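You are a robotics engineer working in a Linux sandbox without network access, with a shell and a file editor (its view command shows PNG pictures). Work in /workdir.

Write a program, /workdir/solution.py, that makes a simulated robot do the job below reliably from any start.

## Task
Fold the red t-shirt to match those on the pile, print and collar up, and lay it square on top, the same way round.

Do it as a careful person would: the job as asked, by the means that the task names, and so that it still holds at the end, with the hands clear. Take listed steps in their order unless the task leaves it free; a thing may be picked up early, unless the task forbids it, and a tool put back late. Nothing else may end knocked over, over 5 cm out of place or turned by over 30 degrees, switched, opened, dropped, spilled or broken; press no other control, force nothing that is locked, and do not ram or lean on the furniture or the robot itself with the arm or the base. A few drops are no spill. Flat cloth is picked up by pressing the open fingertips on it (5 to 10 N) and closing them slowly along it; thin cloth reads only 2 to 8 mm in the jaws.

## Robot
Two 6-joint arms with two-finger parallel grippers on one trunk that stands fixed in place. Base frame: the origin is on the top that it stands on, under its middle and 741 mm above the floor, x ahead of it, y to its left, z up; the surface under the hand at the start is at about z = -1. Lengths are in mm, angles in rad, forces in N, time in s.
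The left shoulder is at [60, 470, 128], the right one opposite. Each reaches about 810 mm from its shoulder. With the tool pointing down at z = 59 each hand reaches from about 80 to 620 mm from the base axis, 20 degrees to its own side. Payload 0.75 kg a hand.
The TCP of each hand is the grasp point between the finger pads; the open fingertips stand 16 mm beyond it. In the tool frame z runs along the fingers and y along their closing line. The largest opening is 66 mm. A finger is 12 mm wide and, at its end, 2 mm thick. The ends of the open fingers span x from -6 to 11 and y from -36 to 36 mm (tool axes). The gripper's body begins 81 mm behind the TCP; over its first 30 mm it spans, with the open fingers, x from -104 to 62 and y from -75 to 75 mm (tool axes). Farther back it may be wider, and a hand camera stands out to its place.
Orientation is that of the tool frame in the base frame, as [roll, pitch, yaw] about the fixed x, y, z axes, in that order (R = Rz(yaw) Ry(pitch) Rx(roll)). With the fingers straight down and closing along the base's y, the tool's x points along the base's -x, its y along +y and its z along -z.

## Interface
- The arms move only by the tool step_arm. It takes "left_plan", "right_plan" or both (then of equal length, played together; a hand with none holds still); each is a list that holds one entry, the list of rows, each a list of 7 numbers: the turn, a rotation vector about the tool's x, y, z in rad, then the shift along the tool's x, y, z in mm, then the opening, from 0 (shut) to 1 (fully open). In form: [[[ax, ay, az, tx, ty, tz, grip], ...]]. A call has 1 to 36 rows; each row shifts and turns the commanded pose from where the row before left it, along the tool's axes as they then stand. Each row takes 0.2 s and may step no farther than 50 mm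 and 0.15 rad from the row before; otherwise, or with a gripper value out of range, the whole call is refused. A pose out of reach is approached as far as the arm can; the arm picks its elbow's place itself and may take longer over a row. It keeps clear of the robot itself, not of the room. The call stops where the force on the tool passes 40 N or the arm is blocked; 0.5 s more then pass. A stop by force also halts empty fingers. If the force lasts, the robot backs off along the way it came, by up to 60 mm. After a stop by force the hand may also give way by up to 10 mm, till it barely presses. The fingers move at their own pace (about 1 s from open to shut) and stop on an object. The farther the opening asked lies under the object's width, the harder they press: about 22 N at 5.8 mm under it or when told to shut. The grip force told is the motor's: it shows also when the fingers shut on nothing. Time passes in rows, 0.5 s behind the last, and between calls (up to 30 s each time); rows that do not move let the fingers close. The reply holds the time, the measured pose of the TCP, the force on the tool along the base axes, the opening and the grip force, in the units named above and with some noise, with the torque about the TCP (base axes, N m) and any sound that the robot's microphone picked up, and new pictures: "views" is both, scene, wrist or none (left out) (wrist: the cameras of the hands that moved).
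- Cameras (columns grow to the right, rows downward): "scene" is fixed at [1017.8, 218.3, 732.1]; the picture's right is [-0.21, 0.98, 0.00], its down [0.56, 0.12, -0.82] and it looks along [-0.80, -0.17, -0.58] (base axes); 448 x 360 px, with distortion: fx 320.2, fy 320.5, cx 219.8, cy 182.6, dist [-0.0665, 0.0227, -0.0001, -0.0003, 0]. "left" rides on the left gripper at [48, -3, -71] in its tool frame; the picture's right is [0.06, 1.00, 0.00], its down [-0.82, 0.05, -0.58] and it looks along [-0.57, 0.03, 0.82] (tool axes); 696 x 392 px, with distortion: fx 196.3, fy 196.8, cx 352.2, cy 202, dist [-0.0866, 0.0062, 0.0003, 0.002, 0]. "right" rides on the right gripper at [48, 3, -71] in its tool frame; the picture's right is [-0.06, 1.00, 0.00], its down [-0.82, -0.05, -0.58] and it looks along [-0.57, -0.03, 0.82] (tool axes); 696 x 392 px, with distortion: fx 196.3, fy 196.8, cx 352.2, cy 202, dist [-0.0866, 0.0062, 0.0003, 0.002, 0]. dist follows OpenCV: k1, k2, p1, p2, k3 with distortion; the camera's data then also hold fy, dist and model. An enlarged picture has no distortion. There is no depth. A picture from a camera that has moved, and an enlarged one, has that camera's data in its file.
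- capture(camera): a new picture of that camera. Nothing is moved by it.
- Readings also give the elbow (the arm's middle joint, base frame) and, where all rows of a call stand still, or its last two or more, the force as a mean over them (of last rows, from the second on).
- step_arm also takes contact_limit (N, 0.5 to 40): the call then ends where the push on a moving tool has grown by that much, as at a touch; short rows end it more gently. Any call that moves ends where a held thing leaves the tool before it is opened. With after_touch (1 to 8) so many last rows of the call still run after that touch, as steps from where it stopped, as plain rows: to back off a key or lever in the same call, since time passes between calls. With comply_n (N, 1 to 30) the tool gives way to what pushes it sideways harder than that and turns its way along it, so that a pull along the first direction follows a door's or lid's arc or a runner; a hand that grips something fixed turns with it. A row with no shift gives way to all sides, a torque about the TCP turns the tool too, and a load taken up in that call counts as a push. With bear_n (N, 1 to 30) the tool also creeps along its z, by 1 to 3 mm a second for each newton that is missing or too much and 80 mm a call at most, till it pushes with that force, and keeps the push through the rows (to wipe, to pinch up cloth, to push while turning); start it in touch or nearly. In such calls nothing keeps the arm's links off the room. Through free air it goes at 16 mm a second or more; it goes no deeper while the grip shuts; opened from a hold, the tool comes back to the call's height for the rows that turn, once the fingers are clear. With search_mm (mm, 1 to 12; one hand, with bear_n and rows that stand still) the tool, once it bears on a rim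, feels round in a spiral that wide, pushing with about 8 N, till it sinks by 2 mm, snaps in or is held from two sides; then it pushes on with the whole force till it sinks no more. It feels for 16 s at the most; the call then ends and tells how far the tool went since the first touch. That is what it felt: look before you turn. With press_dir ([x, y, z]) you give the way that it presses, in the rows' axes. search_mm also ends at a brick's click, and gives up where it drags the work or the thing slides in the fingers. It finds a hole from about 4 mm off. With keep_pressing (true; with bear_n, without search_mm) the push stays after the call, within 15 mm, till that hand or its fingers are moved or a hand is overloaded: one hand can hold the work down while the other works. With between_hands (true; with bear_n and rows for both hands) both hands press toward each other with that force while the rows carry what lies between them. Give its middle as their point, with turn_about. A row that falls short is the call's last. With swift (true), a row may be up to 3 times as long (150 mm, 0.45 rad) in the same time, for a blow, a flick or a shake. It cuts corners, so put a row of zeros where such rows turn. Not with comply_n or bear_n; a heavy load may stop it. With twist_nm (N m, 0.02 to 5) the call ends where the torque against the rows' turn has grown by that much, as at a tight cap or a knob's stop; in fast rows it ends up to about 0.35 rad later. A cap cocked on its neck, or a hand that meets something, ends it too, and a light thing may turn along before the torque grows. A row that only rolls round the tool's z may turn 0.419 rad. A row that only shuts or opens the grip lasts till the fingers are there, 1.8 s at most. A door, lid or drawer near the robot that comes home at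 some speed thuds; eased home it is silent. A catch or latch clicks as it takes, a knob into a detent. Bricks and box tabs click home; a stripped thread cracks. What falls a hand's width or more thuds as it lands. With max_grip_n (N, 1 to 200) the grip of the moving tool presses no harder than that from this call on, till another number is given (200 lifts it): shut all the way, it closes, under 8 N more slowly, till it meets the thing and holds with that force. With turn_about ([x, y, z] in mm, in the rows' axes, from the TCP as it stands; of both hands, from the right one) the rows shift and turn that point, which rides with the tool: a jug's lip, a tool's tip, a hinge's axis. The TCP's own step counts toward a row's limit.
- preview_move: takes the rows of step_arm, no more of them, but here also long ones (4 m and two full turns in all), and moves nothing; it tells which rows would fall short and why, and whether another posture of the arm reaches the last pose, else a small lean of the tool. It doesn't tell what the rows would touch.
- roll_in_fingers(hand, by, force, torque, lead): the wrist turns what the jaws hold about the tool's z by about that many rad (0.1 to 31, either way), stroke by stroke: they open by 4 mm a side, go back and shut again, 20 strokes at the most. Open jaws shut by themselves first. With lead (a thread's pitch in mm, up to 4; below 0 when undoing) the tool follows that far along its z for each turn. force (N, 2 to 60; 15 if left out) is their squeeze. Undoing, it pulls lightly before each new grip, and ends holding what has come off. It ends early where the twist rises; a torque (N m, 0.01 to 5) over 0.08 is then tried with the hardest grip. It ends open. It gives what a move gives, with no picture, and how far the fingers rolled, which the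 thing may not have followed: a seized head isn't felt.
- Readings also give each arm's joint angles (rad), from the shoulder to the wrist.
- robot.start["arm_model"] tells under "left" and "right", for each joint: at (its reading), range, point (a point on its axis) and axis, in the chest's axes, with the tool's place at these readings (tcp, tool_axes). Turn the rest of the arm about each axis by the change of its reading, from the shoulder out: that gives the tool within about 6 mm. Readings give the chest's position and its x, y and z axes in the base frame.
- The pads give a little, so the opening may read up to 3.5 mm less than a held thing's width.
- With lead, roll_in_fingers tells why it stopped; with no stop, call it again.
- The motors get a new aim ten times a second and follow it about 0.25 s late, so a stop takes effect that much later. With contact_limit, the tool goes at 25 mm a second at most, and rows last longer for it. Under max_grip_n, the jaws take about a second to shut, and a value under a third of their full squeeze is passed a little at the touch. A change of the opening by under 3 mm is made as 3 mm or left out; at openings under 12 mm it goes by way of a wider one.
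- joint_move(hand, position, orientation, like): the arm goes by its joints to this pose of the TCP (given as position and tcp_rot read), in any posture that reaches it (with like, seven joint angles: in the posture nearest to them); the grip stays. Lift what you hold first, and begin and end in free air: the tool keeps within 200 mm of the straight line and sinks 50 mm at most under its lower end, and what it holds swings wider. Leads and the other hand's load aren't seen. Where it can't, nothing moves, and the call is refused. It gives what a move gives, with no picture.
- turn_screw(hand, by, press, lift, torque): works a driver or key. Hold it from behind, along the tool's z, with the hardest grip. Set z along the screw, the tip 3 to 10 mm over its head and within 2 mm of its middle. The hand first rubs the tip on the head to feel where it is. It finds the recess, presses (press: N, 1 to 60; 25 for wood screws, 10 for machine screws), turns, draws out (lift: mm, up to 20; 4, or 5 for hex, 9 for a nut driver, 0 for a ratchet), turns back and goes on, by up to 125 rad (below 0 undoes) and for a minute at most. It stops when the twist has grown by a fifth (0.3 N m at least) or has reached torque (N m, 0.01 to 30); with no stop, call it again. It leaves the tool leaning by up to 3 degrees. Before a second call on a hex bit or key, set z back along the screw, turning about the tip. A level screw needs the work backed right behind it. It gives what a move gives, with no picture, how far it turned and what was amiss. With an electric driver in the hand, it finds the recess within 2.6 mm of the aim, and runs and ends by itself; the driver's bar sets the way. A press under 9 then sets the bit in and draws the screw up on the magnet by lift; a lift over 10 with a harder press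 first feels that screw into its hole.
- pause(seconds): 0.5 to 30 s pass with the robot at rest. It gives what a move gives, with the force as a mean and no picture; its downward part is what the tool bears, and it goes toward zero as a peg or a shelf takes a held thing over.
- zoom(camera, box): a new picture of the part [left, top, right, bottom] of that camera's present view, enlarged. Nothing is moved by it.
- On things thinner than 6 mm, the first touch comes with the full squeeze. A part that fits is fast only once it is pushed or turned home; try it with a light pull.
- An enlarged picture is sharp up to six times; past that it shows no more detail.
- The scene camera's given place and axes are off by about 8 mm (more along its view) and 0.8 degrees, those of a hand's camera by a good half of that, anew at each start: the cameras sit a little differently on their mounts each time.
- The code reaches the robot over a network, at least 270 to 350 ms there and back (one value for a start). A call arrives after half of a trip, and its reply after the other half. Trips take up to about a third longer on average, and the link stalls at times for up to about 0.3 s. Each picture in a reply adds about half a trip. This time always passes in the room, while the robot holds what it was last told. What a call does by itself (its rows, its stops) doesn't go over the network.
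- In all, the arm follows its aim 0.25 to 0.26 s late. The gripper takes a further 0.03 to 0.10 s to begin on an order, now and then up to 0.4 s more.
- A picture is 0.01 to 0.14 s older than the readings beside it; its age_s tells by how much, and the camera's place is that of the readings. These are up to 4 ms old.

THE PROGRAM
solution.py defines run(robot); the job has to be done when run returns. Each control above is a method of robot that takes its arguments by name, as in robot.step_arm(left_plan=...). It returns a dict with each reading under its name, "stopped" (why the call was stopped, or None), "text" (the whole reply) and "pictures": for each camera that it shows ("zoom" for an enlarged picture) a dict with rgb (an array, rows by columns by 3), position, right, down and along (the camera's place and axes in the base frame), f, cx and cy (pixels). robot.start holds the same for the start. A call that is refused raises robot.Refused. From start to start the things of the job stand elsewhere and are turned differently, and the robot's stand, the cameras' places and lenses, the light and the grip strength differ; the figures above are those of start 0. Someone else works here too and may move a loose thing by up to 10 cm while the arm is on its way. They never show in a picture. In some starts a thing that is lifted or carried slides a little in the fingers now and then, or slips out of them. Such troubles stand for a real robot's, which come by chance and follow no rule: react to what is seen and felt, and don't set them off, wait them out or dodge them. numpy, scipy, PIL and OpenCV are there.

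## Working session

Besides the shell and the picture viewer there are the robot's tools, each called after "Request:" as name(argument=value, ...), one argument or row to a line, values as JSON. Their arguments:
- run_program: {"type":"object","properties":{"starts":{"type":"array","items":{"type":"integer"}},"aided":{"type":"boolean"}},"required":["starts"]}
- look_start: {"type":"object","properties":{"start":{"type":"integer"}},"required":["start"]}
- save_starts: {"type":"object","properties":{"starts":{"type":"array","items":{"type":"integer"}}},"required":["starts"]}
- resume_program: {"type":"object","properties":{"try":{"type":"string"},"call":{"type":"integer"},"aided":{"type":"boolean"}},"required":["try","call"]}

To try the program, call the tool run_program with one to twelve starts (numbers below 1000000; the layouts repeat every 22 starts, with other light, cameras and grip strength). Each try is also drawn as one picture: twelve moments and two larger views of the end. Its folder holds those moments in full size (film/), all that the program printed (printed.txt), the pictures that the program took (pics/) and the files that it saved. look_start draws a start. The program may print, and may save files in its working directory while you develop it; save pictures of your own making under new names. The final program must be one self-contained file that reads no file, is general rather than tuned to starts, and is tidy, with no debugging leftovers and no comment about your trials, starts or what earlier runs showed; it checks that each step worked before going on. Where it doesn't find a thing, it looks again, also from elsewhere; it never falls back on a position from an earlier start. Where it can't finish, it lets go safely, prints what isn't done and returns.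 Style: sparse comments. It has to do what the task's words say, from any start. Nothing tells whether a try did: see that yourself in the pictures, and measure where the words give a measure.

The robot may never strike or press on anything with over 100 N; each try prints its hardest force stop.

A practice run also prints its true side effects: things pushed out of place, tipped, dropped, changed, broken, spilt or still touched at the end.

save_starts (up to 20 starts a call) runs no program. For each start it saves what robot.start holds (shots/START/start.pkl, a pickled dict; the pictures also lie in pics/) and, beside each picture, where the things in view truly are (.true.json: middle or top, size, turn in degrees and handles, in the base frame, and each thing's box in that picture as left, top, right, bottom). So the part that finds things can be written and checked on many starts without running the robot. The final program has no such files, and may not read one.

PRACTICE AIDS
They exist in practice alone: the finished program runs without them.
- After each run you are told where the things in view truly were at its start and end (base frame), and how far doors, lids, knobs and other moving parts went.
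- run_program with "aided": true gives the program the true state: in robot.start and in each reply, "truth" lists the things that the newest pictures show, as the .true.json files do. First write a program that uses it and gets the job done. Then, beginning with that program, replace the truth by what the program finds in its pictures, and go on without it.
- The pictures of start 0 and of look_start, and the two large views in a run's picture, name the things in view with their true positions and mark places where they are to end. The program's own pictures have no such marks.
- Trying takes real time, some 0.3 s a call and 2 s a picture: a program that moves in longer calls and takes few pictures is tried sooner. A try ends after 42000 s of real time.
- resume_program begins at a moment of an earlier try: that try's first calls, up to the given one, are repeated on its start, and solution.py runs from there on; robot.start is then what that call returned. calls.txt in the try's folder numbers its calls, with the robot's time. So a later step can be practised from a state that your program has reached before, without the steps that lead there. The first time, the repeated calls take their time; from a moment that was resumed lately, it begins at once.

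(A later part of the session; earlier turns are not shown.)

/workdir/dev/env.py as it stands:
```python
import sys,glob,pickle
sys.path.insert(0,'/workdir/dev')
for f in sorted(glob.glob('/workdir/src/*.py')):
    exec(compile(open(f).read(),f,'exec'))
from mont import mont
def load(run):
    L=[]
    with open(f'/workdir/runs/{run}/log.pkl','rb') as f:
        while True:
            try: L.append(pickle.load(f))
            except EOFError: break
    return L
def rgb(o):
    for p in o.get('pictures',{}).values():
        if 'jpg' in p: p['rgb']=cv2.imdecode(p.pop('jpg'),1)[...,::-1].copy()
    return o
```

```bash
cd /workdir && cat src/a_arm.py
```

```text
"""Spread a crumpled t-shirt, fold it like those on the pile and lay it on top of them.

Lengths are in mm and angles in rad, in the base frame. A hand's state is the array
[x, y, z, yaw, lean x, lean y, opening] of its fingertips: they point down, turned by yaw, then tipped toward lean.
"""
import itertools

import cv2
import numpy as np
from scipy import ndimage
from scipy.optimize import minimize
from scipy.spatial.transform import Rotation
from scipy.stats import theilslopes

HANDS = ("left", "right")
SIDE = {"left": 1, "right": -1}
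SHOULDER = {h: np.array([60.0, 470.0 * SIDE[h], 128.0]) for h in HANDS}
UPPER_ARM, FOREARM, HAND, CRANK = 305.9, 300.0, 216.0, 0.196
STRETCHED = 598.0
JOINT_MIN = np.array([-3.0, -1.75, 0.08, -2.9, 0.2, -2.98])
JOINT_MAX = np.array([3.0, 1.2, 3.05, 2.9, 2.14, 2.98])
FINGERTIP, JAWS = 16.0, 66.0
DOWN = np.diag([-1.0, 1.0, -1.0])
HAND_BALLS = np.array([[0, 25, -26, 16], [0, -25, -26, 16], [0, 35, -71, 28], [0, -35, -71, 28],
                       [0, 50, -116, 32], [0, -50, -116, 32], [36, 0, -116, 30], [-72, 0, -121, 38],
                       [0, 0, -166, 45], [0, 0, -216, 42]], float)
STAND_BALLS = np.array([[0, 0, 20, 58]] + [[0, 0, z, 40 if z < 130 else 25] for z in range(70, 900, 30)]
                       + [[x, y * side, 15, 35] for side in (1, -1) for along in range(0, 170, 24)
                          for x, y in ((140 - along, 387), (140, 387 + along))], float)


class Setback(Exception):
    """A step did not work, and the shirt has to be looked at again."""


def wrap(angle):
    return (angle + np.pi) % (2 * np.pi) - np.pi


def heading(angle):
    return np.array([np.cos(angle), np.sin(angle)])


def angle_of(v):
    return np.arctan2(v[1], v[0])


def unit(v):
    return v / max(np.linalg.norm(v), 1e-9)


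def rot_y(a):
    return np.array([[np.cos(a), 0, np.sin(a)], [0, 1, 0], [-np.sin(a), 0, np.cos(a)]])


def rot_z(a):
    return np.array([[np.cos(a), -np.sin(a), 0], [np.sin(a), np.cos(a), 0], [0, 0, 1]])


# ---------------------------------------------------------------- arm geometry

def lean_matrix(lean):
    turn = rot_z(angle_of(lean))
    return turn @ rot_y(-np.hypot(*lean)) @ turn.T


def tool_axes(state):
    return lean_matrix(state[4:6]) @ rot_z(state[3]) @ DOWN


def bearing(hand, point):
    return angle_of(np.asarray(point[:2]) - SHOULDER[hand][:2])


def reach(hand, points):
    return np.linalg.norm(np.asarray(points)[..., :2] - SHOULDER[hand][:2], axis=-1)


def state_of(hand, point, axes, opening):
    lean = unit(axes[:2, 2]) * np.arccos(np.clip(-axes[2, 2], -1, 1))
    ahead = bearing(hand, point)
    yaw = ahead + wrap(angle_of((lean_matrix(lean).T @ axes @ DOWN)[:, 0]) - ahead)
    return np.array([*point, yaw, *lean, opening])


def forward(hand, q):
    """A point on each joint's axis, those axes, the fingertips and the tool's axes."""
    waist = rot_z(q[0])
    fore = waist @ rot_y(q[1] + q[2])
    tool = fore @ rot_z(q[3]) @ rot_y(q[4])
    elbow = SHOULDER[hand] + UPPER_ARM * (waist @ rot_y(q[1] + CRANK))[:, 2]
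    wrist = elbow + FOREARM * fore[:, 2]
    points = np.array([SHOULDER[hand], SHOULDER[hand], elbow, wrist, wrist, wrist])
    axes = np.array([waist[:, 2], waist[:, 1], waist[:, 1], fore[:, 2], tool[:, 1], tool[:, 2]])
    return points, axes, wrist + HAND * tool[:, 2], tool @ rot_z(q[5])


def inverse(hand, state, spare=0.0):
    """Joint angles for a state, or None. With spare = 1 they keep a little way from all limits."""
    tool = tool_axes(state)
    wrist = state[:3] - HAND * tool[:, 2] - SHOULDER[hand]
    span = np.linalg.norm(wrist)
    if not 90 < span < STRETCHED - 8 * spare or np.hypot(*wrist[:2]) < 50:
        return None
    line = np.arccos(wrist[2] / span)
    upper = line - np.arccos((UPPER_ARM ** 2 + span ** 2 - FOREARM ** 2) / (2 * UPPER_ARM * span))
    fore = line + np.arccos((FOREARM ** 2 + span ** 2 - UPPER_ARM ** 2) / (2 * FOREARM * span))
    m = (rot_z(angle_of(wrist)) @ rot_y(fore)).T @ tool
    q = np.array([angle_of(wrist), upper - CRANK, fore - upper + CRANK, angle_of(m[:, 2]),
                  np.arccos(np.clip(m[2, 2], -1, 1)), np.arctan2(m[2, 1], -m[2, 0])])
    return q if np.all((q > JOINT_MIN + 0.04 * spare) & (q < JOINT_MAX - 0.04 * spare)) else None


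def reaching(hand, point, yaw, opening, lean=(0, 0)):
    """The state at a point that leans as wished, and to or from the shoulder only as far as the arm needs."""
    ahead = bearing(hand, point)
    for away, roll in itertools.product(sorted(np.arange(-15, 45) * 0.04, key=abs), (2.8, 2.6, 2.4)):
        state = np.array([*point, ahead + np.clip(yaw - ahead, -roll, roll), *(lean + away * heading(ahead)), opening])
        if inverse(hand, state, 1) is not None:
            return state
    raise Setback(f"the {hand} hand cannot reach {np.round(point)}")


def shifted(state, by=(0, 0, 0), opening=None):
    return np.array([*(state[:3] + by), *state[3:6], state[6] if opening is None else opening])


def gap(a, b):
    return (np.linalg.norm(a[:, None, :3] - b[:, :3], axis=2) - a[:, None, 3] - b[:, 3]).min()


def arm_balls(hand, state, obstacles):
    """Balls that cover the hand and forearm, or None if they are out of reach or touch something."""
    q = inverse(hand, state)
    if q is None:
        return None
    joints = forward(hand, q)[0]
    tool = np.c_[state[:3] + HAND_BALLS[:, :3] @ tool_axes(state).T, HAND_BALLS[:, 3]]
    balls = np.r_[tool, np.c_[np.linspace(joints[2], joints[3], 8)[:-1], np.full(7, 38)]]
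    own = np.r_[np.c_[np.linspace(joints[1], joints[2], 6), [55, 35, 30, 30, 30, 35]],
                [[*SHOULDER[hand][:2] - [10, 0], 25, 125]]]
    clear = min(gap(balls, obstacles), gap(tool, own), (tool[4:, 2] - tool[4:, 3]).min())
    return balls if clear > 5 else None


def joint_readings(hand, reply):
    mirror = -SIDE[hand]
    return np.delete(reply[hand + "_joint angles"], 2) * [mirror, 1, 1, mirror, 1, mirror]


def read_pose(hand, reply):
    axes = Rotation.from_euler("xyz", reply[hand + "_tcp_rot"]).as_matrix()
    return reply[hand + "_position"] + FINGERTIP * axes[:, 2], axes


def joint_effect(hand, q, point):
    """Shift of a point on the tool, and turn of the tool, for a small turn of each joint (6 x 6)."""
    points, axes = forward(hand, q)[:2]
    return np.c_[np.cross(axes, point - points), axes].T


class Arms:
    """Moves the hands through true states, allowing for the joints' zero offsets."""

    def __init__(self, robot):
        self.robot = robot
        self.reply = robot.start
        self.offsets = {h: np.zeros(6) for h in HANDS}
        self.obstacles = STAND_BALLS
        self.aim, self.state = {}, {}
        for h in HANDS:
            self.restart(h, min(self.width(h) / JAWS, 1.0))

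    def width(self, hand):
        return self.reply[hand + "_gripper_width"]

    def true_state(self, hand, pose, opening):
        error = joint_effect(hand, joint_readings(hand, self.reply), pose[0]) @ self.offsets[hand]
        return state_of(hand, pose[0] + error[:3], Rotation.from_rotvec(error[3:]).as_matrix() @ pose[1], opening)

    def measured(self, hand):
        return self.true_state(hand, read_pose(hand, self.reply), self.state[hand][6])

    def restart(self, hand, opening):
        self.aim[hand] = read_pose(hand, self.reply)
        self.state[hand] = self.true_state(hand, self.aim[hand], opening)

    def resync(self):
        """Where a free, lightly loaded hand rests far from its aim, a stop has left the robot with another aim."""
        for h in HANDS:
            (point, axes), (aim_point, aim_axes) = read_pose(h, self.reply), self.aim[h]
            if np.linalg.norm(point - aim_point) > 8 or Rotation.from_matrix(axes.T @ aim_axes).magnitude() > 0.04:
                dbg("RESYNC", h, point - aim_point)  #D
                self.restart(h, self.state[h][6])

    def set_offsets(self, offsets):
        self.offsets = offsets
        self.state = {h: self.true_state(h, self.aim[h], self.state[h][6]) for h in HANDS}

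    def divide(self, stops, start, step, turn):
        rows = [dict(start or self.state)]
        for stop in stops:
            first = rows[-1]
            change = {h: stop.get(h, first[h]) - first[h] for h in HANDS}
            need = [max(np.linalg.norm(d[:3]) / stop.get("step", step), self.swing(first[h], d) / turn)
                    for h, d in change.items()]
            count = max(int(np.ceil(max(need))), stop.get("rows", 1))
            rows += [{h: first[h] + change[h] * (i + 1) / count for h in HANDS} for i in range(count)]
        return rows[1:]

    def path(self, stops, start=None):
        """States of both hands, row by row. A stop may give its own "step" or its least number of "rows"."""
        rows = [{h: s if inverse(h, s) is not None else reaching(h, s[:3], s[3], s[6], s[4:6]) for h, s in row.items()}
                for row in self.divide(stops, start, 46.0, 0.135)]
        return self.divide(rows, start, 46.5, 0.14)

    @staticmethod
    def swing(state, change):
        axes = np.array([tool_axes(state + change * k) for k in np.linspace(0, 1, 7)])
        return 6 * Rotation.from_matrix(axes[:-1].transpose(0, 2, 1) @ axes[1:]).magnitude().max()

    def fits(self, states, apart=12):
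        balls = [arm_balls(h, states[h], self.obstacles) for h in HANDS if h in states]
        return all(b is not None for b in balls) and (len(balls) < 2 or gap(*balls) > apart)

    def is_free(self, stops, start=None):
        try:
            return all(self.fits(stop) for stop in stops) and all(self.fits(row) for row in self.path(stops, start))
        except Setback:
            return False

    def command(self, hand, state):
        q = inverse(hand, state)
        error = joint_effect(hand, joint_readings(hand, self.reply) if q is None else q, state[:3]) @ self.offsets[hand]
        return state[:3] - error[:3], Rotation.from_rotvec(-error[3:]).as_matrix() @ tool_axes(state)

    def encode(self, rows, hands):
        """The robot's plans for states that follow one another, and the poses in which they end."""
        plans, aim = {h + "_plan": [[]] for h in hands}, dict(self.aim)
        for row, h in itertools.product(rows, hands):
            (p0, r0), (p1, r1) = aim[h], self.command(h, row[h])
            shift = r0.T @ (p1 - p0 - FINGERTIP * (r1 - r0)[:, 2])
            numbers = [*Rotation.from_matrix(r0.T @ r1).as_rotvec(), *shift, np.clip(row[h][6], 0, 1)]
            plans[h + "_plan"][0].append([float(n) for n in numbers])
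            aim[h] = p1, r1
        return plans, aim

    def run(self, stops, **options):
        """Plays the stops, and returns why the robot ended them early, or None."""
        hands = [h for h in HANDS if any(h in stop for stop in stops)]
        rows = self.path(stops)
        while rows:
            now, rows = rows[:36], rows[36:]
            plans, aim = self.encode(now, hands)
            self.reply = self.robot.step_arm(**plans, **options | ({"views": "none"} if rows else {}))
            self.aim, self.state = aim, dict(now[-1])
            dbg_move(self, hands, len(now))  #D
            why = self.reply["stopped"] or ("out of reach" if "out of reach" in self.reply["text"] else None)
            if why:
                for h in hands:
                    self.restart(h, min(self.width(h) / JAWS, 1.0) if self.width(h) > 18 else 0.0)
                return why
        return None

    def move(self, *stops, **options):
        why = self.run(stops, **options)
        if why:
            raise Setback(f"a move ended early: {why}")

    def travel(self, goal, **options):
        """Takes empty hands to their goals by the first of a few simple routes that is free."""
        single = [{h: s} for h, s in goal.items()]
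        back = {h: reaching(h, [300, 330 * SIDE[h], 260], s[3], s[6]) for h, s in goal.items()}
        routes = [[goal], single, single[::-1]] + [[{**goal, h: s}, goal] for h, s in back.items()] + [[back, goal]]
        self.move(*next((r for r in routes if self.is_free(r)), routes[-1]), **options)
```

```bash
cd /workdir && cat src/b_see.py; cat src/z_dbg.py; cat dev/e5.py dev/looks.py dev/build.py dev/ed.py
```

```text
# ---------------------------------------------------------------- pictures

CELL = 2.5
CORNER = np.array([-150.0, -780.0])
GRID = CORNER + CELL * np.stack(np.indices((360, 625)), axis=-1)


def disc(radius):
    size = 2 * int(round(radius / CELL)) + 1
    return cv2.getStructuringElement(cv2.MORPH_ELLIPSE, (size, size))


def morph(mask, operation, radius):
    return cv2.morphologyEx(mask.astype(np.uint8), operation, disc(radius)) > 0


def area(mask):
    return mask.sum() * CELL ** 2


def sample(image, points):
    """Values of a map of the table at points."""
    cells = np.moveaxis((np.atleast_2d(points) - CORNER) / CELL, -1, 0)
    return ndimage.map_coordinates(np.asarray(image, np.float32), cells, order=1, mode="nearest")


def depth_in(mask):
    """Distance to the mask's border: above zero inside, below zero outside."""
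    inner, outer = (cv2.distanceTransform(m.astype(np.uint8), cv2.DIST_L2, 5) for m in (mask, ~mask))
    return CELL * np.where(mask, inner - 0.5, 0.5 - outer).clip(-999, 999)


def blobs(mask, least_area):
    labels, count = ndimage.label(mask)
    areas = np.bincount(labels.ravel(), minlength=count + 1)[1:] * CELL ** 2
    return [labels == i + 1 for i in np.argsort(-areas) if areas[i] > least_area]


def outline(mask):
    contours = cv2.findContours(mask.astype(np.uint8), cv2.RETR_EXTERNAL, cv2.CHAIN_APPROX_NONE)[0]
    return CORNER + CELL * max(contours, key=len)[:, 0, ::-1]


class View:
    """One picture, sorted into kinds of pixels, with the camera's place."""

    def __init__(self, camera, reply):
        self.data = data = reply["pictures"][camera]
        self.camera = camera
        self.given = np.array(data["position"], float), np.stack([data[k] for k in ("right", "down", "along")], axis=1)
        self.position, self.axes = self.given

        # How the camera's pose depends on the 30 errors: joints and camera mount of each hand, scene camera.
        self.effect = np.zeros((6, 30))
        if camera in HANDS:
            first = 12 * HANDS.index(camera)
            self.effect[:, first:first + 6] = joint_effect(camera, joint_readings(camera, reply), self.position)
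            self.effect[:, first + 6:first + 12] = np.kron(np.eye(2), read_pose(camera, reply)[1])
        else:
            self.effect[:, 24:] = np.eye(6)

        rgb = np.asarray(data["rgb"], np.float32)
        red, green, blue = cv2.split(np.log(cv2.GaussianBlur(rgb, (0, 0), 0.8) + 8))
        redness = red - green - 0.6 * (green - blue)
        self.grey = np.log(rgb.mean(axis=2) + 5)
        self.yellow = green - blue
        self.cloth = self.ink = dyed = morph((redness > 0.33) & (red > np.log(42)), cv2.MORPH_OPEN, CELL)
        if dyed.any():
            pale = ~dyed & (green > np.median(green[dyed]) + 0.35) & (green - blue < np.median((green - blue)[dyed]) + 0.04)
            between, patches = morph(dyed, cv2.MORPH_CLOSE, 14 * CELL), ndimage.label(pale)[0]
            enclosed = np.bincount(patches.ravel(), between.ravel()) > 0.3 * np.bincount(patches.ravel())
            self.ink = pale & (between | enclosed[patches])
            self.cloth = ndimage.binary_fill_holes(morph(dyed | self.ink, cv2.MORPH_CLOSE, CELL))
        warm = cv2.GaussianBlur(red - blue, (0, 0), 1.3) > 0.25
        self.wood = morph(warm & (abs(redness - 0.03) < 0.15) & (red > np.log(55)), cv2.MORPH_CLOSE, CELL) & ~self.cloth
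        dark = morph((red < np.log(85)) & (red - blue < 0.22), cv2.MORPH_OPEN, CELL)
        dark |= morph((red < np.log(62)) & ~dyed, cv2.MORPH_OPEN, 3 * CELL)
        self.clear = ~morph(dark, cv2.MORPH_DILATE, 3 * CELL)

    def correct(self, errors):
        change = self.effect @ errors
        self.position = self.given[0] + change[:3]
        self.axes = Rotation.from_rotvec(change[3:]).as_matrix() @ self.given[1]
        return self

    def pixels(self, points):
        local = (points - self.position) @ self.axes
        x, y = (local[..., i] / np.maximum(local[..., 2], 1e-3) for i in (0, 1))
        k1, k2, p1, p2, k3 = self.data["dist"]
        r2 = np.minimum(x * x + y * y, 9)
        scale = 1 + r2 * (k1 + r2 * (k2 + r2 * k3))
        u = self.data["cx"] + self.data["f"] * (x * scale + 2 * p1 * x * y + p2 * (r2 + 2 * x * x))
        v = self.data["cy"] + self.data["fy"] * (y * scale + 2 * p2 * x * y + p1 * (r2 + 2 * y * y))
        return [np.where(r2 < 9, w, -99).astype(np.float32) for w in (u, v)]

    def from_above(self, height, *layers):
        """Layers of the picture as maps of a level plane, and last how steeply each cell is seen."""
        points = np.dstack([GRID, np.full(GRID.shape[:2], height)])
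        u, v = self.pixels(points)
        steep = (self.position[2] - height) / np.linalg.norm(points - self.position, axis=2)
        return [cv2.remap(layer.astype(np.float32), u, v, cv2.INTER_LINEAR) for layer in layers] + [steep]


# ---------------------------------------------------------------- calibration on the table's grain

def grain(view, height):
    grey, wood, steep = view.from_above(height, view.grey, morph(view.wood, cv2.MORPH_ERODE, 2 * CELL))
    seen = morph((wood > 0.99) & (steep > 0.5), cv2.MORPH_ERODE, 8).astype(np.float32)
    fine, coarse = (cv2.GaussianBlur(grey * seen, (0, 0), s) / (cv2.GaussianBlur(seen, (0, 0), s) + 1e-6)
                    for s in (0.8, 5))
    return np.clip(fine - coarse, -0.12, 0.12) * seen, seen


def match_grain(one, other, search, half=16):
    """Yields a place in one map, the same place in the other, and a weight matrix for their difference."""
    shared = cv2.blur(one[1] * other[1], (2 * half, 2 * half))[half:-half:20, half:-half:20]
    padded = np.pad(other[0], search)
    for i, j in 20 * np.argwhere(shared > 0.8):
        size = 2 * (half + search)
        score = cv2.matchTemplate(padded[i:i + size, j:j + size], one[0][i:i + 2 * half, j:j + 2 * half],
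                                  cv2.TM_CCORR_NORMED)
        a, b = np.unravel_index(score.argmax(), score.shape)
        if not 0.5 < score[a, b] < 0.999 or min(a, b) < 1 or max(a, b) >= 2 * search:
            continue
        s = score[a - 1:a + 2, b - 1:b + 2].astype(float)
        mixed = (s[0, 2] + s[2, 0] - s[0, 0] - s[2, 2]) / 4
        curve = np.array([[2 * s[1, 1] - s[0, 1] - s[2, 1], mixed], [mixed, 2 * s[1, 1] - s[1, 0] - s[1, 2]]])
        if np.linalg.eigvalsh(curve)[0] > 2e-3:
            fine = np.linalg.solve(curve, [(s[2, 1] - s[0, 1]) / 2, (s[1, 2] - s[1, 0]) / 2]).clip(-1, 1)
            place = GRID[i + half, j + half]
            yield place, place + CELL * (fine + [a, b] - search), np.linalg.cholesky(curve / (1.05 - s[1, 1])).T


def ground_points(views, index, rays, height):
    """Where rays meet the table, and how that changes with the 30 errors and the table's height."""
    origin = np.array([v.position for v in views])[index]
    way = np.einsum("nij,nj->ni", np.array([v.axes for v in views])[index], rays)
    way *= ((height - origin[:, 2]) / way[:, 2])[:, None]
    shift = np.dstack([np.tile(np.eye(2), (len(way), 1, 1)), -way[:, :2] / way[:, 2:]])
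    turn = shift @ np.stack([np.cross(e, way) for e in np.eye(3)], axis=-1)
    slope = np.dstack([shift, turn]) @ np.array([v.effect for v in views])[index]
    return (origin + way)[:, :2], np.dstack([slope, -shift[:, :, 2]])


def calibrate(views):
    """The errors of joints and cameras, and the table's height, with which all views of the grain agree."""
    spread = np.array(([0.02] * 3 + [0.035] * 3 + [3.5] * 3 + [0.006] * 3) * 2 + [8] * 3 + [0.012] * 3 + [4.0])
    expected = np.r_[np.zeros(30), -4.0]
    x = expected.copy()
    for search, tolerances in ((22, (30, 20, 10, 10, 5, 5, 3, 3, 2)), (9, (4, 3, 2, 1, 1)), (4, (1, 1, 0.7, 0.7))):
        maps = [grain(v, x[30]) for v in views]
        found = [(a, b, (np.r_[p, x[30]] - views[a].position) @ views[a].axes,
                  (np.r_[q, x[30]] - views[b].position) @ views[b].axes, weight)
                 for a, b in itertools.combinations(range(len(views)), 2)
                 for p, q, weight in match_grain(maps[a], maps[b], search)]
        if len(found) < 100:
            break
        a, b, rays_a, rays_b, weights = (np.array(column) for column in zip(*found))
        for tolerance in tolerances:
            (p, dp), (q, dq) = ground_points(views, a, rays_a, x[30]), ground_points(views, b, rays_b, x[30])
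            miss = np.einsum("nij,nj->ni", weights, p - q)
            trust = 0.15 / np.sqrt(1 + (miss ** 2).sum(axis=1) / tolerance ** 2)
            slope = (weights @ (dp - dq) * trust[:, None, None]).reshape(-1, 31)
            x -= np.linalg.solve(slope.T @ slope + np.diag(spread ** -2),
                                 slope.T @ (miss * trust[:, None]).ravel() + (x - expected) / spread ** 2)
            for v in views:
                v.correct(x[:30])
        dbg("calibration", len(found), np.percentile(np.linalg.norm(p - q, axis=1), [25, 50, 75]).round(1), x[30].round(1))  #D
    return x[:30], x[30]


# ---------------------------------------------------------------- what lies on the table

def cloth_map(views, height):
    """Cells of a level plane that no view shows to be free of cloth, and how much print each shows."""
    red, bare, white, seen = (np.zeros(GRID.shape[:2], np.float32) for _ in range(4))
    for v in views:
        inside, ink, clear, steep = v.from_above(height, v.cloth, v.ink, v.clear)
        weight = (clear > 0.99) * np.clip((steep - 0.35) / 0.3, 0, 1)
        red += weight * (inside > 0.5)
        bare += weight * (inside <= 0.5)
        white += weight * ink
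        seen += weight
    cloth = morph((red > 0.2) & (bare < 0.7) & (bare < 0.5 * red), cv2.MORPH_OPEN, CELL)
    cloth = ndimage.binary_fill_holes(morph(cloth, cv2.MORPH_CLOSE, 2 * CELL))
    return cloth, white / (seen + 1e-6)


class Box:
    """A rectangle on the table. Its "up" points to the collar; own coordinates are (across, up)."""

    def __init__(self, centre, angle, width=0.0, length=0.0):
        self.centre, self.angle, self.width, self.length = np.array(centre, float), angle, width, length
        self.up, self.across = heading(angle), heading(angle - np.pi / 2)

    def place(self, own):
        return self.centre + np.asarray(own) @ [self.across, self.up]

    def own(self, points):
        return (points - self.centre) @ np.transpose([self.across, self.up])

    def distance(self, points):
        beyond = abs(self.own(points)) - [self.width / 2, self.length / 2]
        return np.linalg.norm(np.maximum(beyond, 0), axis=-1) + np.minimum(beyond.max(axis=-1), 0)


def find_table(views, height):
    """The rectangle that holds the most of the table's colour and the least of any other."""
    votes, weights = np.zeros((2, *GRID.shape[:2]), np.float32)
    middle = Box([280, 0], 0, 700, 300).distance(GRID) < 0
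    for hand in HANDS:
        maps = [v.from_above(height, v.yellow, v.clear & ~v.cloth) for v in views if v.camera == hand]
        maps = [(yellow, (clear > 0.99) * (steep > 0.45) * steep ** 2) for yellow, clear, steep in maps]
        usual = np.median(np.concatenate([yellow[middle & (weight > 0)] for yellow, weight in maps]))
        for yellow, weight in maps:
            votes += weight * np.clip(0.17 - abs(yellow - usual), -0.05, 0.05)
            weights += weight
    votes = (votes / (weights + 0.1) - 0.002).ravel()
    fits = []
    for angle in np.radians(np.arange(-30, 31)):
        frame = Box([0, 0], angle)
        across, ahead = (frame.own(GRID).reshape(-1, 2) // 5).astype(int).T
        front, right, left = (np.cumsum(np.bincount(index[part], votes[part])) for index, part in (
            (ahead, (ahead > 35) & (abs(across) < 100)), (across, (ahead > 35) & (ahead < 90) & (across > 0)),
            (-across, (ahead > 35) & (ahead < 90) & (across < 0))))
        low, high = 5 * np.array([-left.argmax(), -10]), 5 * np.array([right.argmax() + 1, front.argmax() + 1])
        fits.append(Box(frame.place((low + high) / 2), angle, *(high - low)))
    return max(fits, key=lambda box: votes[((box.distance(GRID) < 0) & (GRID[..., 0] > 175)).ravel()].sum())


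def fit_box(mask, rough_angle):
    """The rectangle whose sides run along most of a mask's outline."""
    edge = outline(mask)
    best = None
    for angle in rough_angle + np.radians(np.arange(-40, 41)):
        frame = Box(edge.mean(axis=0), angle)
        own = frame.own(edge)
        bounds = np.percentile(own, [10, 90], axis=0).ravel()
        values = own[:, [0, 1, 0, 1]]
        for _ in range(2):
            nearest = abs(values - bounds).argmin(axis=1)
            bounds = np.array([np.median(values[nearest == k, k]) if (nearest == k).any() else bounds[k] for k in range(4)])
        cost = np.log1p((abs(values - bounds).min(axis=1) / 6) ** 2).mean()
        if best is None or cost < best[0]:
            best = cost, Box(frame.place((bounds[:2] + bounds[2:]) / 2), angle, *(bounds[2:] - bounds[:2] + CELL))
    return best[1]


def print_height(views, region, table):
    """The height at which the views agree best on the print inside a region."""
    def agreement(height):
        points = np.c_[GRID[region], np.full(region.sum(), height)][None, :30000]
        ink, seen = np.array([cv2.remap(np.dstack([v.ink, v.clear]).astype(np.float32), *v.pixels(points), cv2.INTER_LINEAR)[0]
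                              for v in views if v.ink.any()]).transpose(2, 0, 1)
        return np.triu(ink @ ink.T, 1).sum() / (np.triu(ink @ seen.T + seen @ ink.T, 1).sum() + 1)
    return max(table + np.arange(4, 100, 2), key=agreement) if any(v.ink.any() for v in views) else table


def folded_top(views, blob, table, height=None):
    """The top face of what lies folded in a blob, with its height and print, or None if it shows no print."""
    near = morph(blob, cv2.MORPH_DILATE, 15)
    height = height or print_height(views, depth_in(blob) > 0.3 * depth_in(blob).max(), table)
    ink = (cloth_map(views, height)[1] > 0.4) & near
    faces = blobs(cloth_map(views, height - 6)[0] & near, 15000)
    if area(ink) < 3000 or not faces:
        return None
    middle = GRID[ink].mean(axis=0)
    box = fit_box(faces[0], angle_of(GRID[faces[0]].mean(axis=0) - middle))
    box.height, box.mask, box.print = height, faces[0], middle
    return box


def tips(mask):
    """Corners that stick out of a mask, as (point, outward direction, share of a disc there that is cloth)."""
    edge = outline(mask)
    kernel = disc(45).astype(np.float32)
    share = sample(cv2.filter2D(mask.astype(np.float32), -1, kernel / kernel.sum()), edge)
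    inside = GRID[mask]
    found = []
    for i in np.argsort(share):
        if share[i] < 0.42 and all(np.linalg.norm(edge[i] - t[0]) > 70 for t in found):
            near = inside[np.linalg.norm(inside - edge[i], axis=1) < 45]
            found.append((edge[i], unit(edge[i] - near.mean(axis=0)), share[i]))
    return found


class Flank:
    """One side of a spread shirt. Own coordinates run from its hem corner: (outward, toward the collar)."""

    def __init__(self, corner, angle, handed):
        self.corner, self.angle, self.handed = np.array(corner, float), angle, handed
        self.up, self.out = heading(angle), heading(angle + handed * np.pi / 2)

    def place(self, own):
        return self.corner + np.asarray(own) @ [self.out, self.up]

    def own(self, points):
        return (points - self.corner) @ np.transpose([self.out, self.up])


def fit_flank(depth, rough):
    """Fits the hem and the side seam near a hem corner, and notes how well they run along the outline."""
    steps = np.arange(20, 200, 10.0)
    edges = np.r_[np.outer(steps, [0, 1]), np.outer(steps, [-1.3, 0])]

    def moved(x):
        return Flank(rough.corner + x[:2], rough.angle + x[2] / 150, rough.handed)

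    best = minimize(lambda x: np.log1p((sample(depth, moved(x).place(edges)) / 5) ** 2).mean(), np.zeros(3),
                    method="Nelder-Mead", options={"initial_simplex": 12 * np.eye(4, 3), "xatol": 0.3, "fatol": 0.01})
    flank = moved(best.x)
    flank.misfit = np.percentile(abs(sample(depth, flank.place(edges))).reshape(2, -1), 80, axis=1).max()
    return flank


def flanks(mask):
    """All sides of a mask that show a hem corner, a straight seam and a sleeve beyond it."""
    depth, found = depth_in(mask), []
    for (point, outward, _), handed in itertools.product(tips(mask), (1, -1)):
        flank = fit_flank(depth, Flank(point, angle_of(outward) - handed * 0.75 * np.pi, handed))
        out, up = flank.own(GRID[mask]).T
        lower, middle, sleeve = (up > 30) & (up < 130), abs(out + 140) < 60, out > 22
        if flank.misfit < 9 and lower.any() and middle.any() and area(sleeve) > 700:
            flank.width, flank.length = -np.percentile(out[lower], 1), np.percentile(up[middle], 99.5)
            if 245 < flank.width < 385 and 200 < np.median(up[sleeve]) < 430 and flank.length > 220:
                found.append(flank)
    return found


def edge_near(mask, point):
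    """The point of a mask's outline that is nearest to a point, and the outward direction there."""
    edge = ndimage.gaussian_filter1d(outline(mask), 4, axis=0, mode="wrap")
    i = np.linalg.norm(edge - point, axis=1).argmin()
    normal = heading(angle_of(edge[(i + 4) % len(edge)] - edge[i - 4]) + np.pi / 2)
    before, behind = sample(depth_in(mask), [edge[i] + 6 * normal, edge[i] - 6 * normal])
    return edge[i], normal if before < behind else -normal


# ======================= development only
import os, pickle, time, traceback, inspect
_log, _t0, _n, _vf = [], time.time(), [0], [None]
np.set_printoptions(suppress=True, linewidth=200)


def dbg(*a):
    if _vf[0] is None:
        print(*a)
    else:
        print(*a, file=_vf[0], flush=True)


def dbg_move(arms, hands, n):
    o = arms.reply
    known = ("t:", "left_", "right_", "chest", "left joints allow", "right joints allow")
    who = [f.function for f in inspect.stack(0)[2:6] if f.function not in ("move", "travel", "run")][:2]
    dbg(f"[{_n[0]}] {'<'.join(who)} t={o['t']} real={time.time() - _t0:.0f} rows={n}", 
        *[l[:110] for l in o["text"].split("\n") if not l.startswith(known)],
        *[f"| {h[0]} {arms.state[h][:3].round().astype(int)} e{(arms.measured(h) - arms.state[h])[:3].round().astype(int)} F{np.round(o[h + '_force']).astype(int)} w{o[h + '_gripper_width']}" for h in hands])


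def dbg_why(arms, stops, start):
    for i, stop in enumerate(stops):
        for row in arms.path([stop], start=start):
            if not arms.fits(row):
                bad = [h + (" ik" if inverse(h, row[h]) is None else " hit") for h in HANDS if arm_balls(h, row[h], arms.obstacles) is None]
                return f"stop {i} {bad or 'each other'} " + str({h: row[h].round(1).tolist()[:6] for h in HANDS})
        start = row
    return "hover"


def truth(name="red t-shirt"):
    for n, what, kw, o in _log[::-1]:
        for x in o.get("truth", []):
            if x["name"] == name:
                return x


def mosaic(views, height):
    acc, ws = np.zeros(GRID.shape[:2] + (3,)), np.zeros(GRID.shape[:2])
    for v in views:
        rgb, clear, one, steep = v.from_above(height, v.data["rgb"], v.clear, np.ones_like(v.grey))
        w = ((clear > .99) + 1e-4 * (one > .99)) * np.clip(steep, 0, 1) ** 14
        acc += rgb * w[..., None]; ws += w
    return (acc / (ws[..., None] + 1e-30)).astype(np.uint8)[..., ::-1].copy()


def dbg_map(name, views, height, masks=(), lines=(), points=()):
    im = cv2.resize(mosaic(views, height), None, fx=2, fy=2, interpolation=cv2.INTER_CUBIC)
    px = lambda p: np.round(((np.asarray(p)[..., :2] - CORNER) / CELL * 2 + .5)[..., ::-1]).astype(np.int32)
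    for m, col in zip(masks, [(0, 255, 0), (255, 128, 0), (255, 255, 255)]):
        cs = cv2.findContours(m.astype(np.uint8), cv2.RETR_LIST, cv2.CHAIN_APPROX_NONE)[0]
        cv2.polylines(im, [c * 2 for c in cs], True, col, 1)
    for l in lines:
        if isinstance(l, Box):
            l = l.place(np.array([[0, 1], [1, 1], [1, -1], [-1, -1], [-1, 1], [0, 1], [0, .7]]) * [l.width / 2, l.length / 2])
        cv2.polylines(im, [px(l)], True, (255, 255, 0), 1)
    for p in points:
        cv2.circle(im, tuple(map(int, px(p))), 4, (0, 255, 255), 1)
    for x in range(-100, 750, 100):
        for y in range(-700, 750, 100):
            cv2.drawMarker(im, tuple(map(int, px([x, y]))), (0, 0, 0) if x and y else (255, 0, 0), cv2.MARKER_CROSS, 5, 1)
    if _vf[0] is not None:
        cv2.imwrite(f"m{_n[0]:03d}_{name}.jpg", im)
    return im


class _Spy:
    def __init__(self, robot):
        self.robot, self.start = robot, robot.start
        self.keep("start", {}, robot.start)

    def keep(self, what, kw, o):
        o = dict(o)
        o["pictures"] = {c: {**{k: v for k, v in p.items() if k != "rgb"}, "jpg": cv2.imencode(".png", p["rgb"][..., ::-1])[1]} for c, p in o.get("pictures", {}).items()}
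        _log.append((_n[0], what, kw, o))
        with open("log.pkl", "ab") as f:
            pickle.dump(_log[-1], f)

    def __getattr__(self, what):
        if what == "Refused":
            return self.robot.Refused
        def call(**kw):
            _n[0] += 1
            o = getattr(self.robot, what)(**kw)
            self.keep(what, kw, o)
            return o
        return call


def dbg_keep(name, value):
    if _vf[0] is not None:
        with open("log.pkl", "ab") as f:
            pickle.dump((_n[0], name, value, {}), f)


_run = globals().get("run")


def run(robot):
    _vf[0] = open("verbose.txt", "w")
    try:
        (globals().get("experiment") or _run)(_Spy(robot))
    except Exception:
        dbg(traceback.format_exc())
        print("CRASH", traceback.format_exc().splitlines()[-1][:200])
    print(f"real {time.time() - _t0:.0f} s")
def experiment(robot):
    VAR.update(VARS.get(int(os.getcwd().split('start')[-1]), {}))
    j = Job(robot)
    j.survey()
    done = []
    for k in range(8):
        try:
            what = j.next_step()
        except Setback as e:
            what = "!" + str(e)[:40]; dbg("SETBACK", e)
            if j.yaws: j.let_go()
        done.append(what)
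        if what == "stack":
            for k in range(2):
                if not k: j.look(j.pile.centre)
                top = folded_top(j.views, j.cloth & (j.pile.distance(GRID) < 80), j.level)
                if top: dbg("TOP", j.pile.own(top.centre).round(), round(top.width), round(top.length), np.degrees(wrap(top.angle - j.pile.angle)).round(), top.height - j.level, j.pile.own(top.print).round())
                dbg_map("end", j.views, j.pile.height + 12, [], [j.pile])
                break
            break
        j.look()
        if done.count("shake") > 1 or done.count("turn") > 2 or sum(w[0] == "!" for w in done) > 1 or time.time() - _t0 > 3300: break
    print(*done, j.arms.reply["t"])
VARS = {116: {'rise': 0.5}, 16: {'rise': 0.5}, 122: {'rise': 0.5}}
"""python3 dev/looks.py run cols width starts.. : all look mosaics after the survey"""
exec(open('/workdir/dev/env.py').read())
ims=[];labs=[]
pat=os.environ.get('PAT','look')
for s in sys.argv[4:]:
    d=f'/workdir/runs/{int(sys.argv[1]):03d}_start{s}'
    import re
    m=re.search(r'pile \[ *[-\d.]+ +([-\d.]+)',open(d+'/verbose.txt').read()); mir=float(m[1])<0
    for f in sorted(glob.glob(d+'/m*.jpg'))[int(os.environ.get('FROM',1)):]:
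        if not re.search(pat,os.path.basename(f)): continue
        im=cv2.imread(f); ims.append(im[130:630,190:750] if not mir else im[130:630,500:1060]); labs.append(f'{s} {os.path.basename(f)[1:-4]}')
mont(ims,'/workdir/pics/a.png',int(sys.argv[2]),int(sys.argv[3]),labs)
import sys,re,glob
"""python3 dev/build.py [final | experiment file]"""
arg=sys.argv[1] if len(sys.argv)>1 else None
parts=[open(f).read().rstrip('\n')+'\n' for f in sorted(glob.glob('/workdir/src/[a-y]_*.py'))]
src='\n\n'.join(parts)
if arg=='final':
    src=''.join(l for l in src.splitlines(True) if not l.rstrip().endswith('#D'))
else:
    if arg: src+='\n\n'+open(arg).read()
    src+=open('/workdir/src/z_dbg.py').read()
compile(src,'solution.py','exec')
open('/workdir/solution.py','w').write(src)
print(len(src.splitlines()),'lines')
def sub(path, old, new):
    s=open(path).read(); assert s.count(old)==1,(path,old,s.count(old)); open(path,'w').write(s.replace(old,new))
def block(path, first, upto, new):
    s=open(path).read(); a=s.index(first); b=s.index(upto,a+1) if upto else len(s); open(path,'w').write(s[:a]+new+s[b:])
A,B,C,D=['/workdir/src/'+n for n in('a_arm.py','b_see.py','c_work.py','d_job.py')]
```

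View /workdir/start0/pics/000_scene.png

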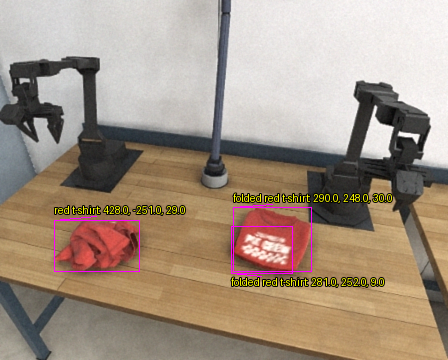

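```bash
cd /workdir && ls runs | tr '\n' ' ' && FROM=0 python3 dev/looks.py 9 5 380 113 121 116 14 && cp pics/a.png pics/a9.png && FROM=0 python3 dev/looks.py 12 5 380 121 14 16 5
```

```text
003_start13 004_start0 005_start10 005_start17 005_start32 005_start8 006_start10 006_start15 006_start17 006_start2 006_start39 006_start54 006_start76 006_start8 007_start14 007_start16 007_start5 007_start61 008_start110 008_start111 008_start113 008_start114 008_start116 008_start117 008_start119 008_start121 008_start122 008_start123 008_start128 008_start129 009_start113 009_start114 009_start116 009_start119 009_start121 009_start128 009_start14 009_start61 010_start10 010_start113 010_start119 010_start121 010_start123 010_start14 010_start15 010_start2 011_start10 011_start113 011_start15 011_start2 012_start113 012_start116 012_start119 012_start121 012_start122 012_start14 012_start16 012_start5 
```

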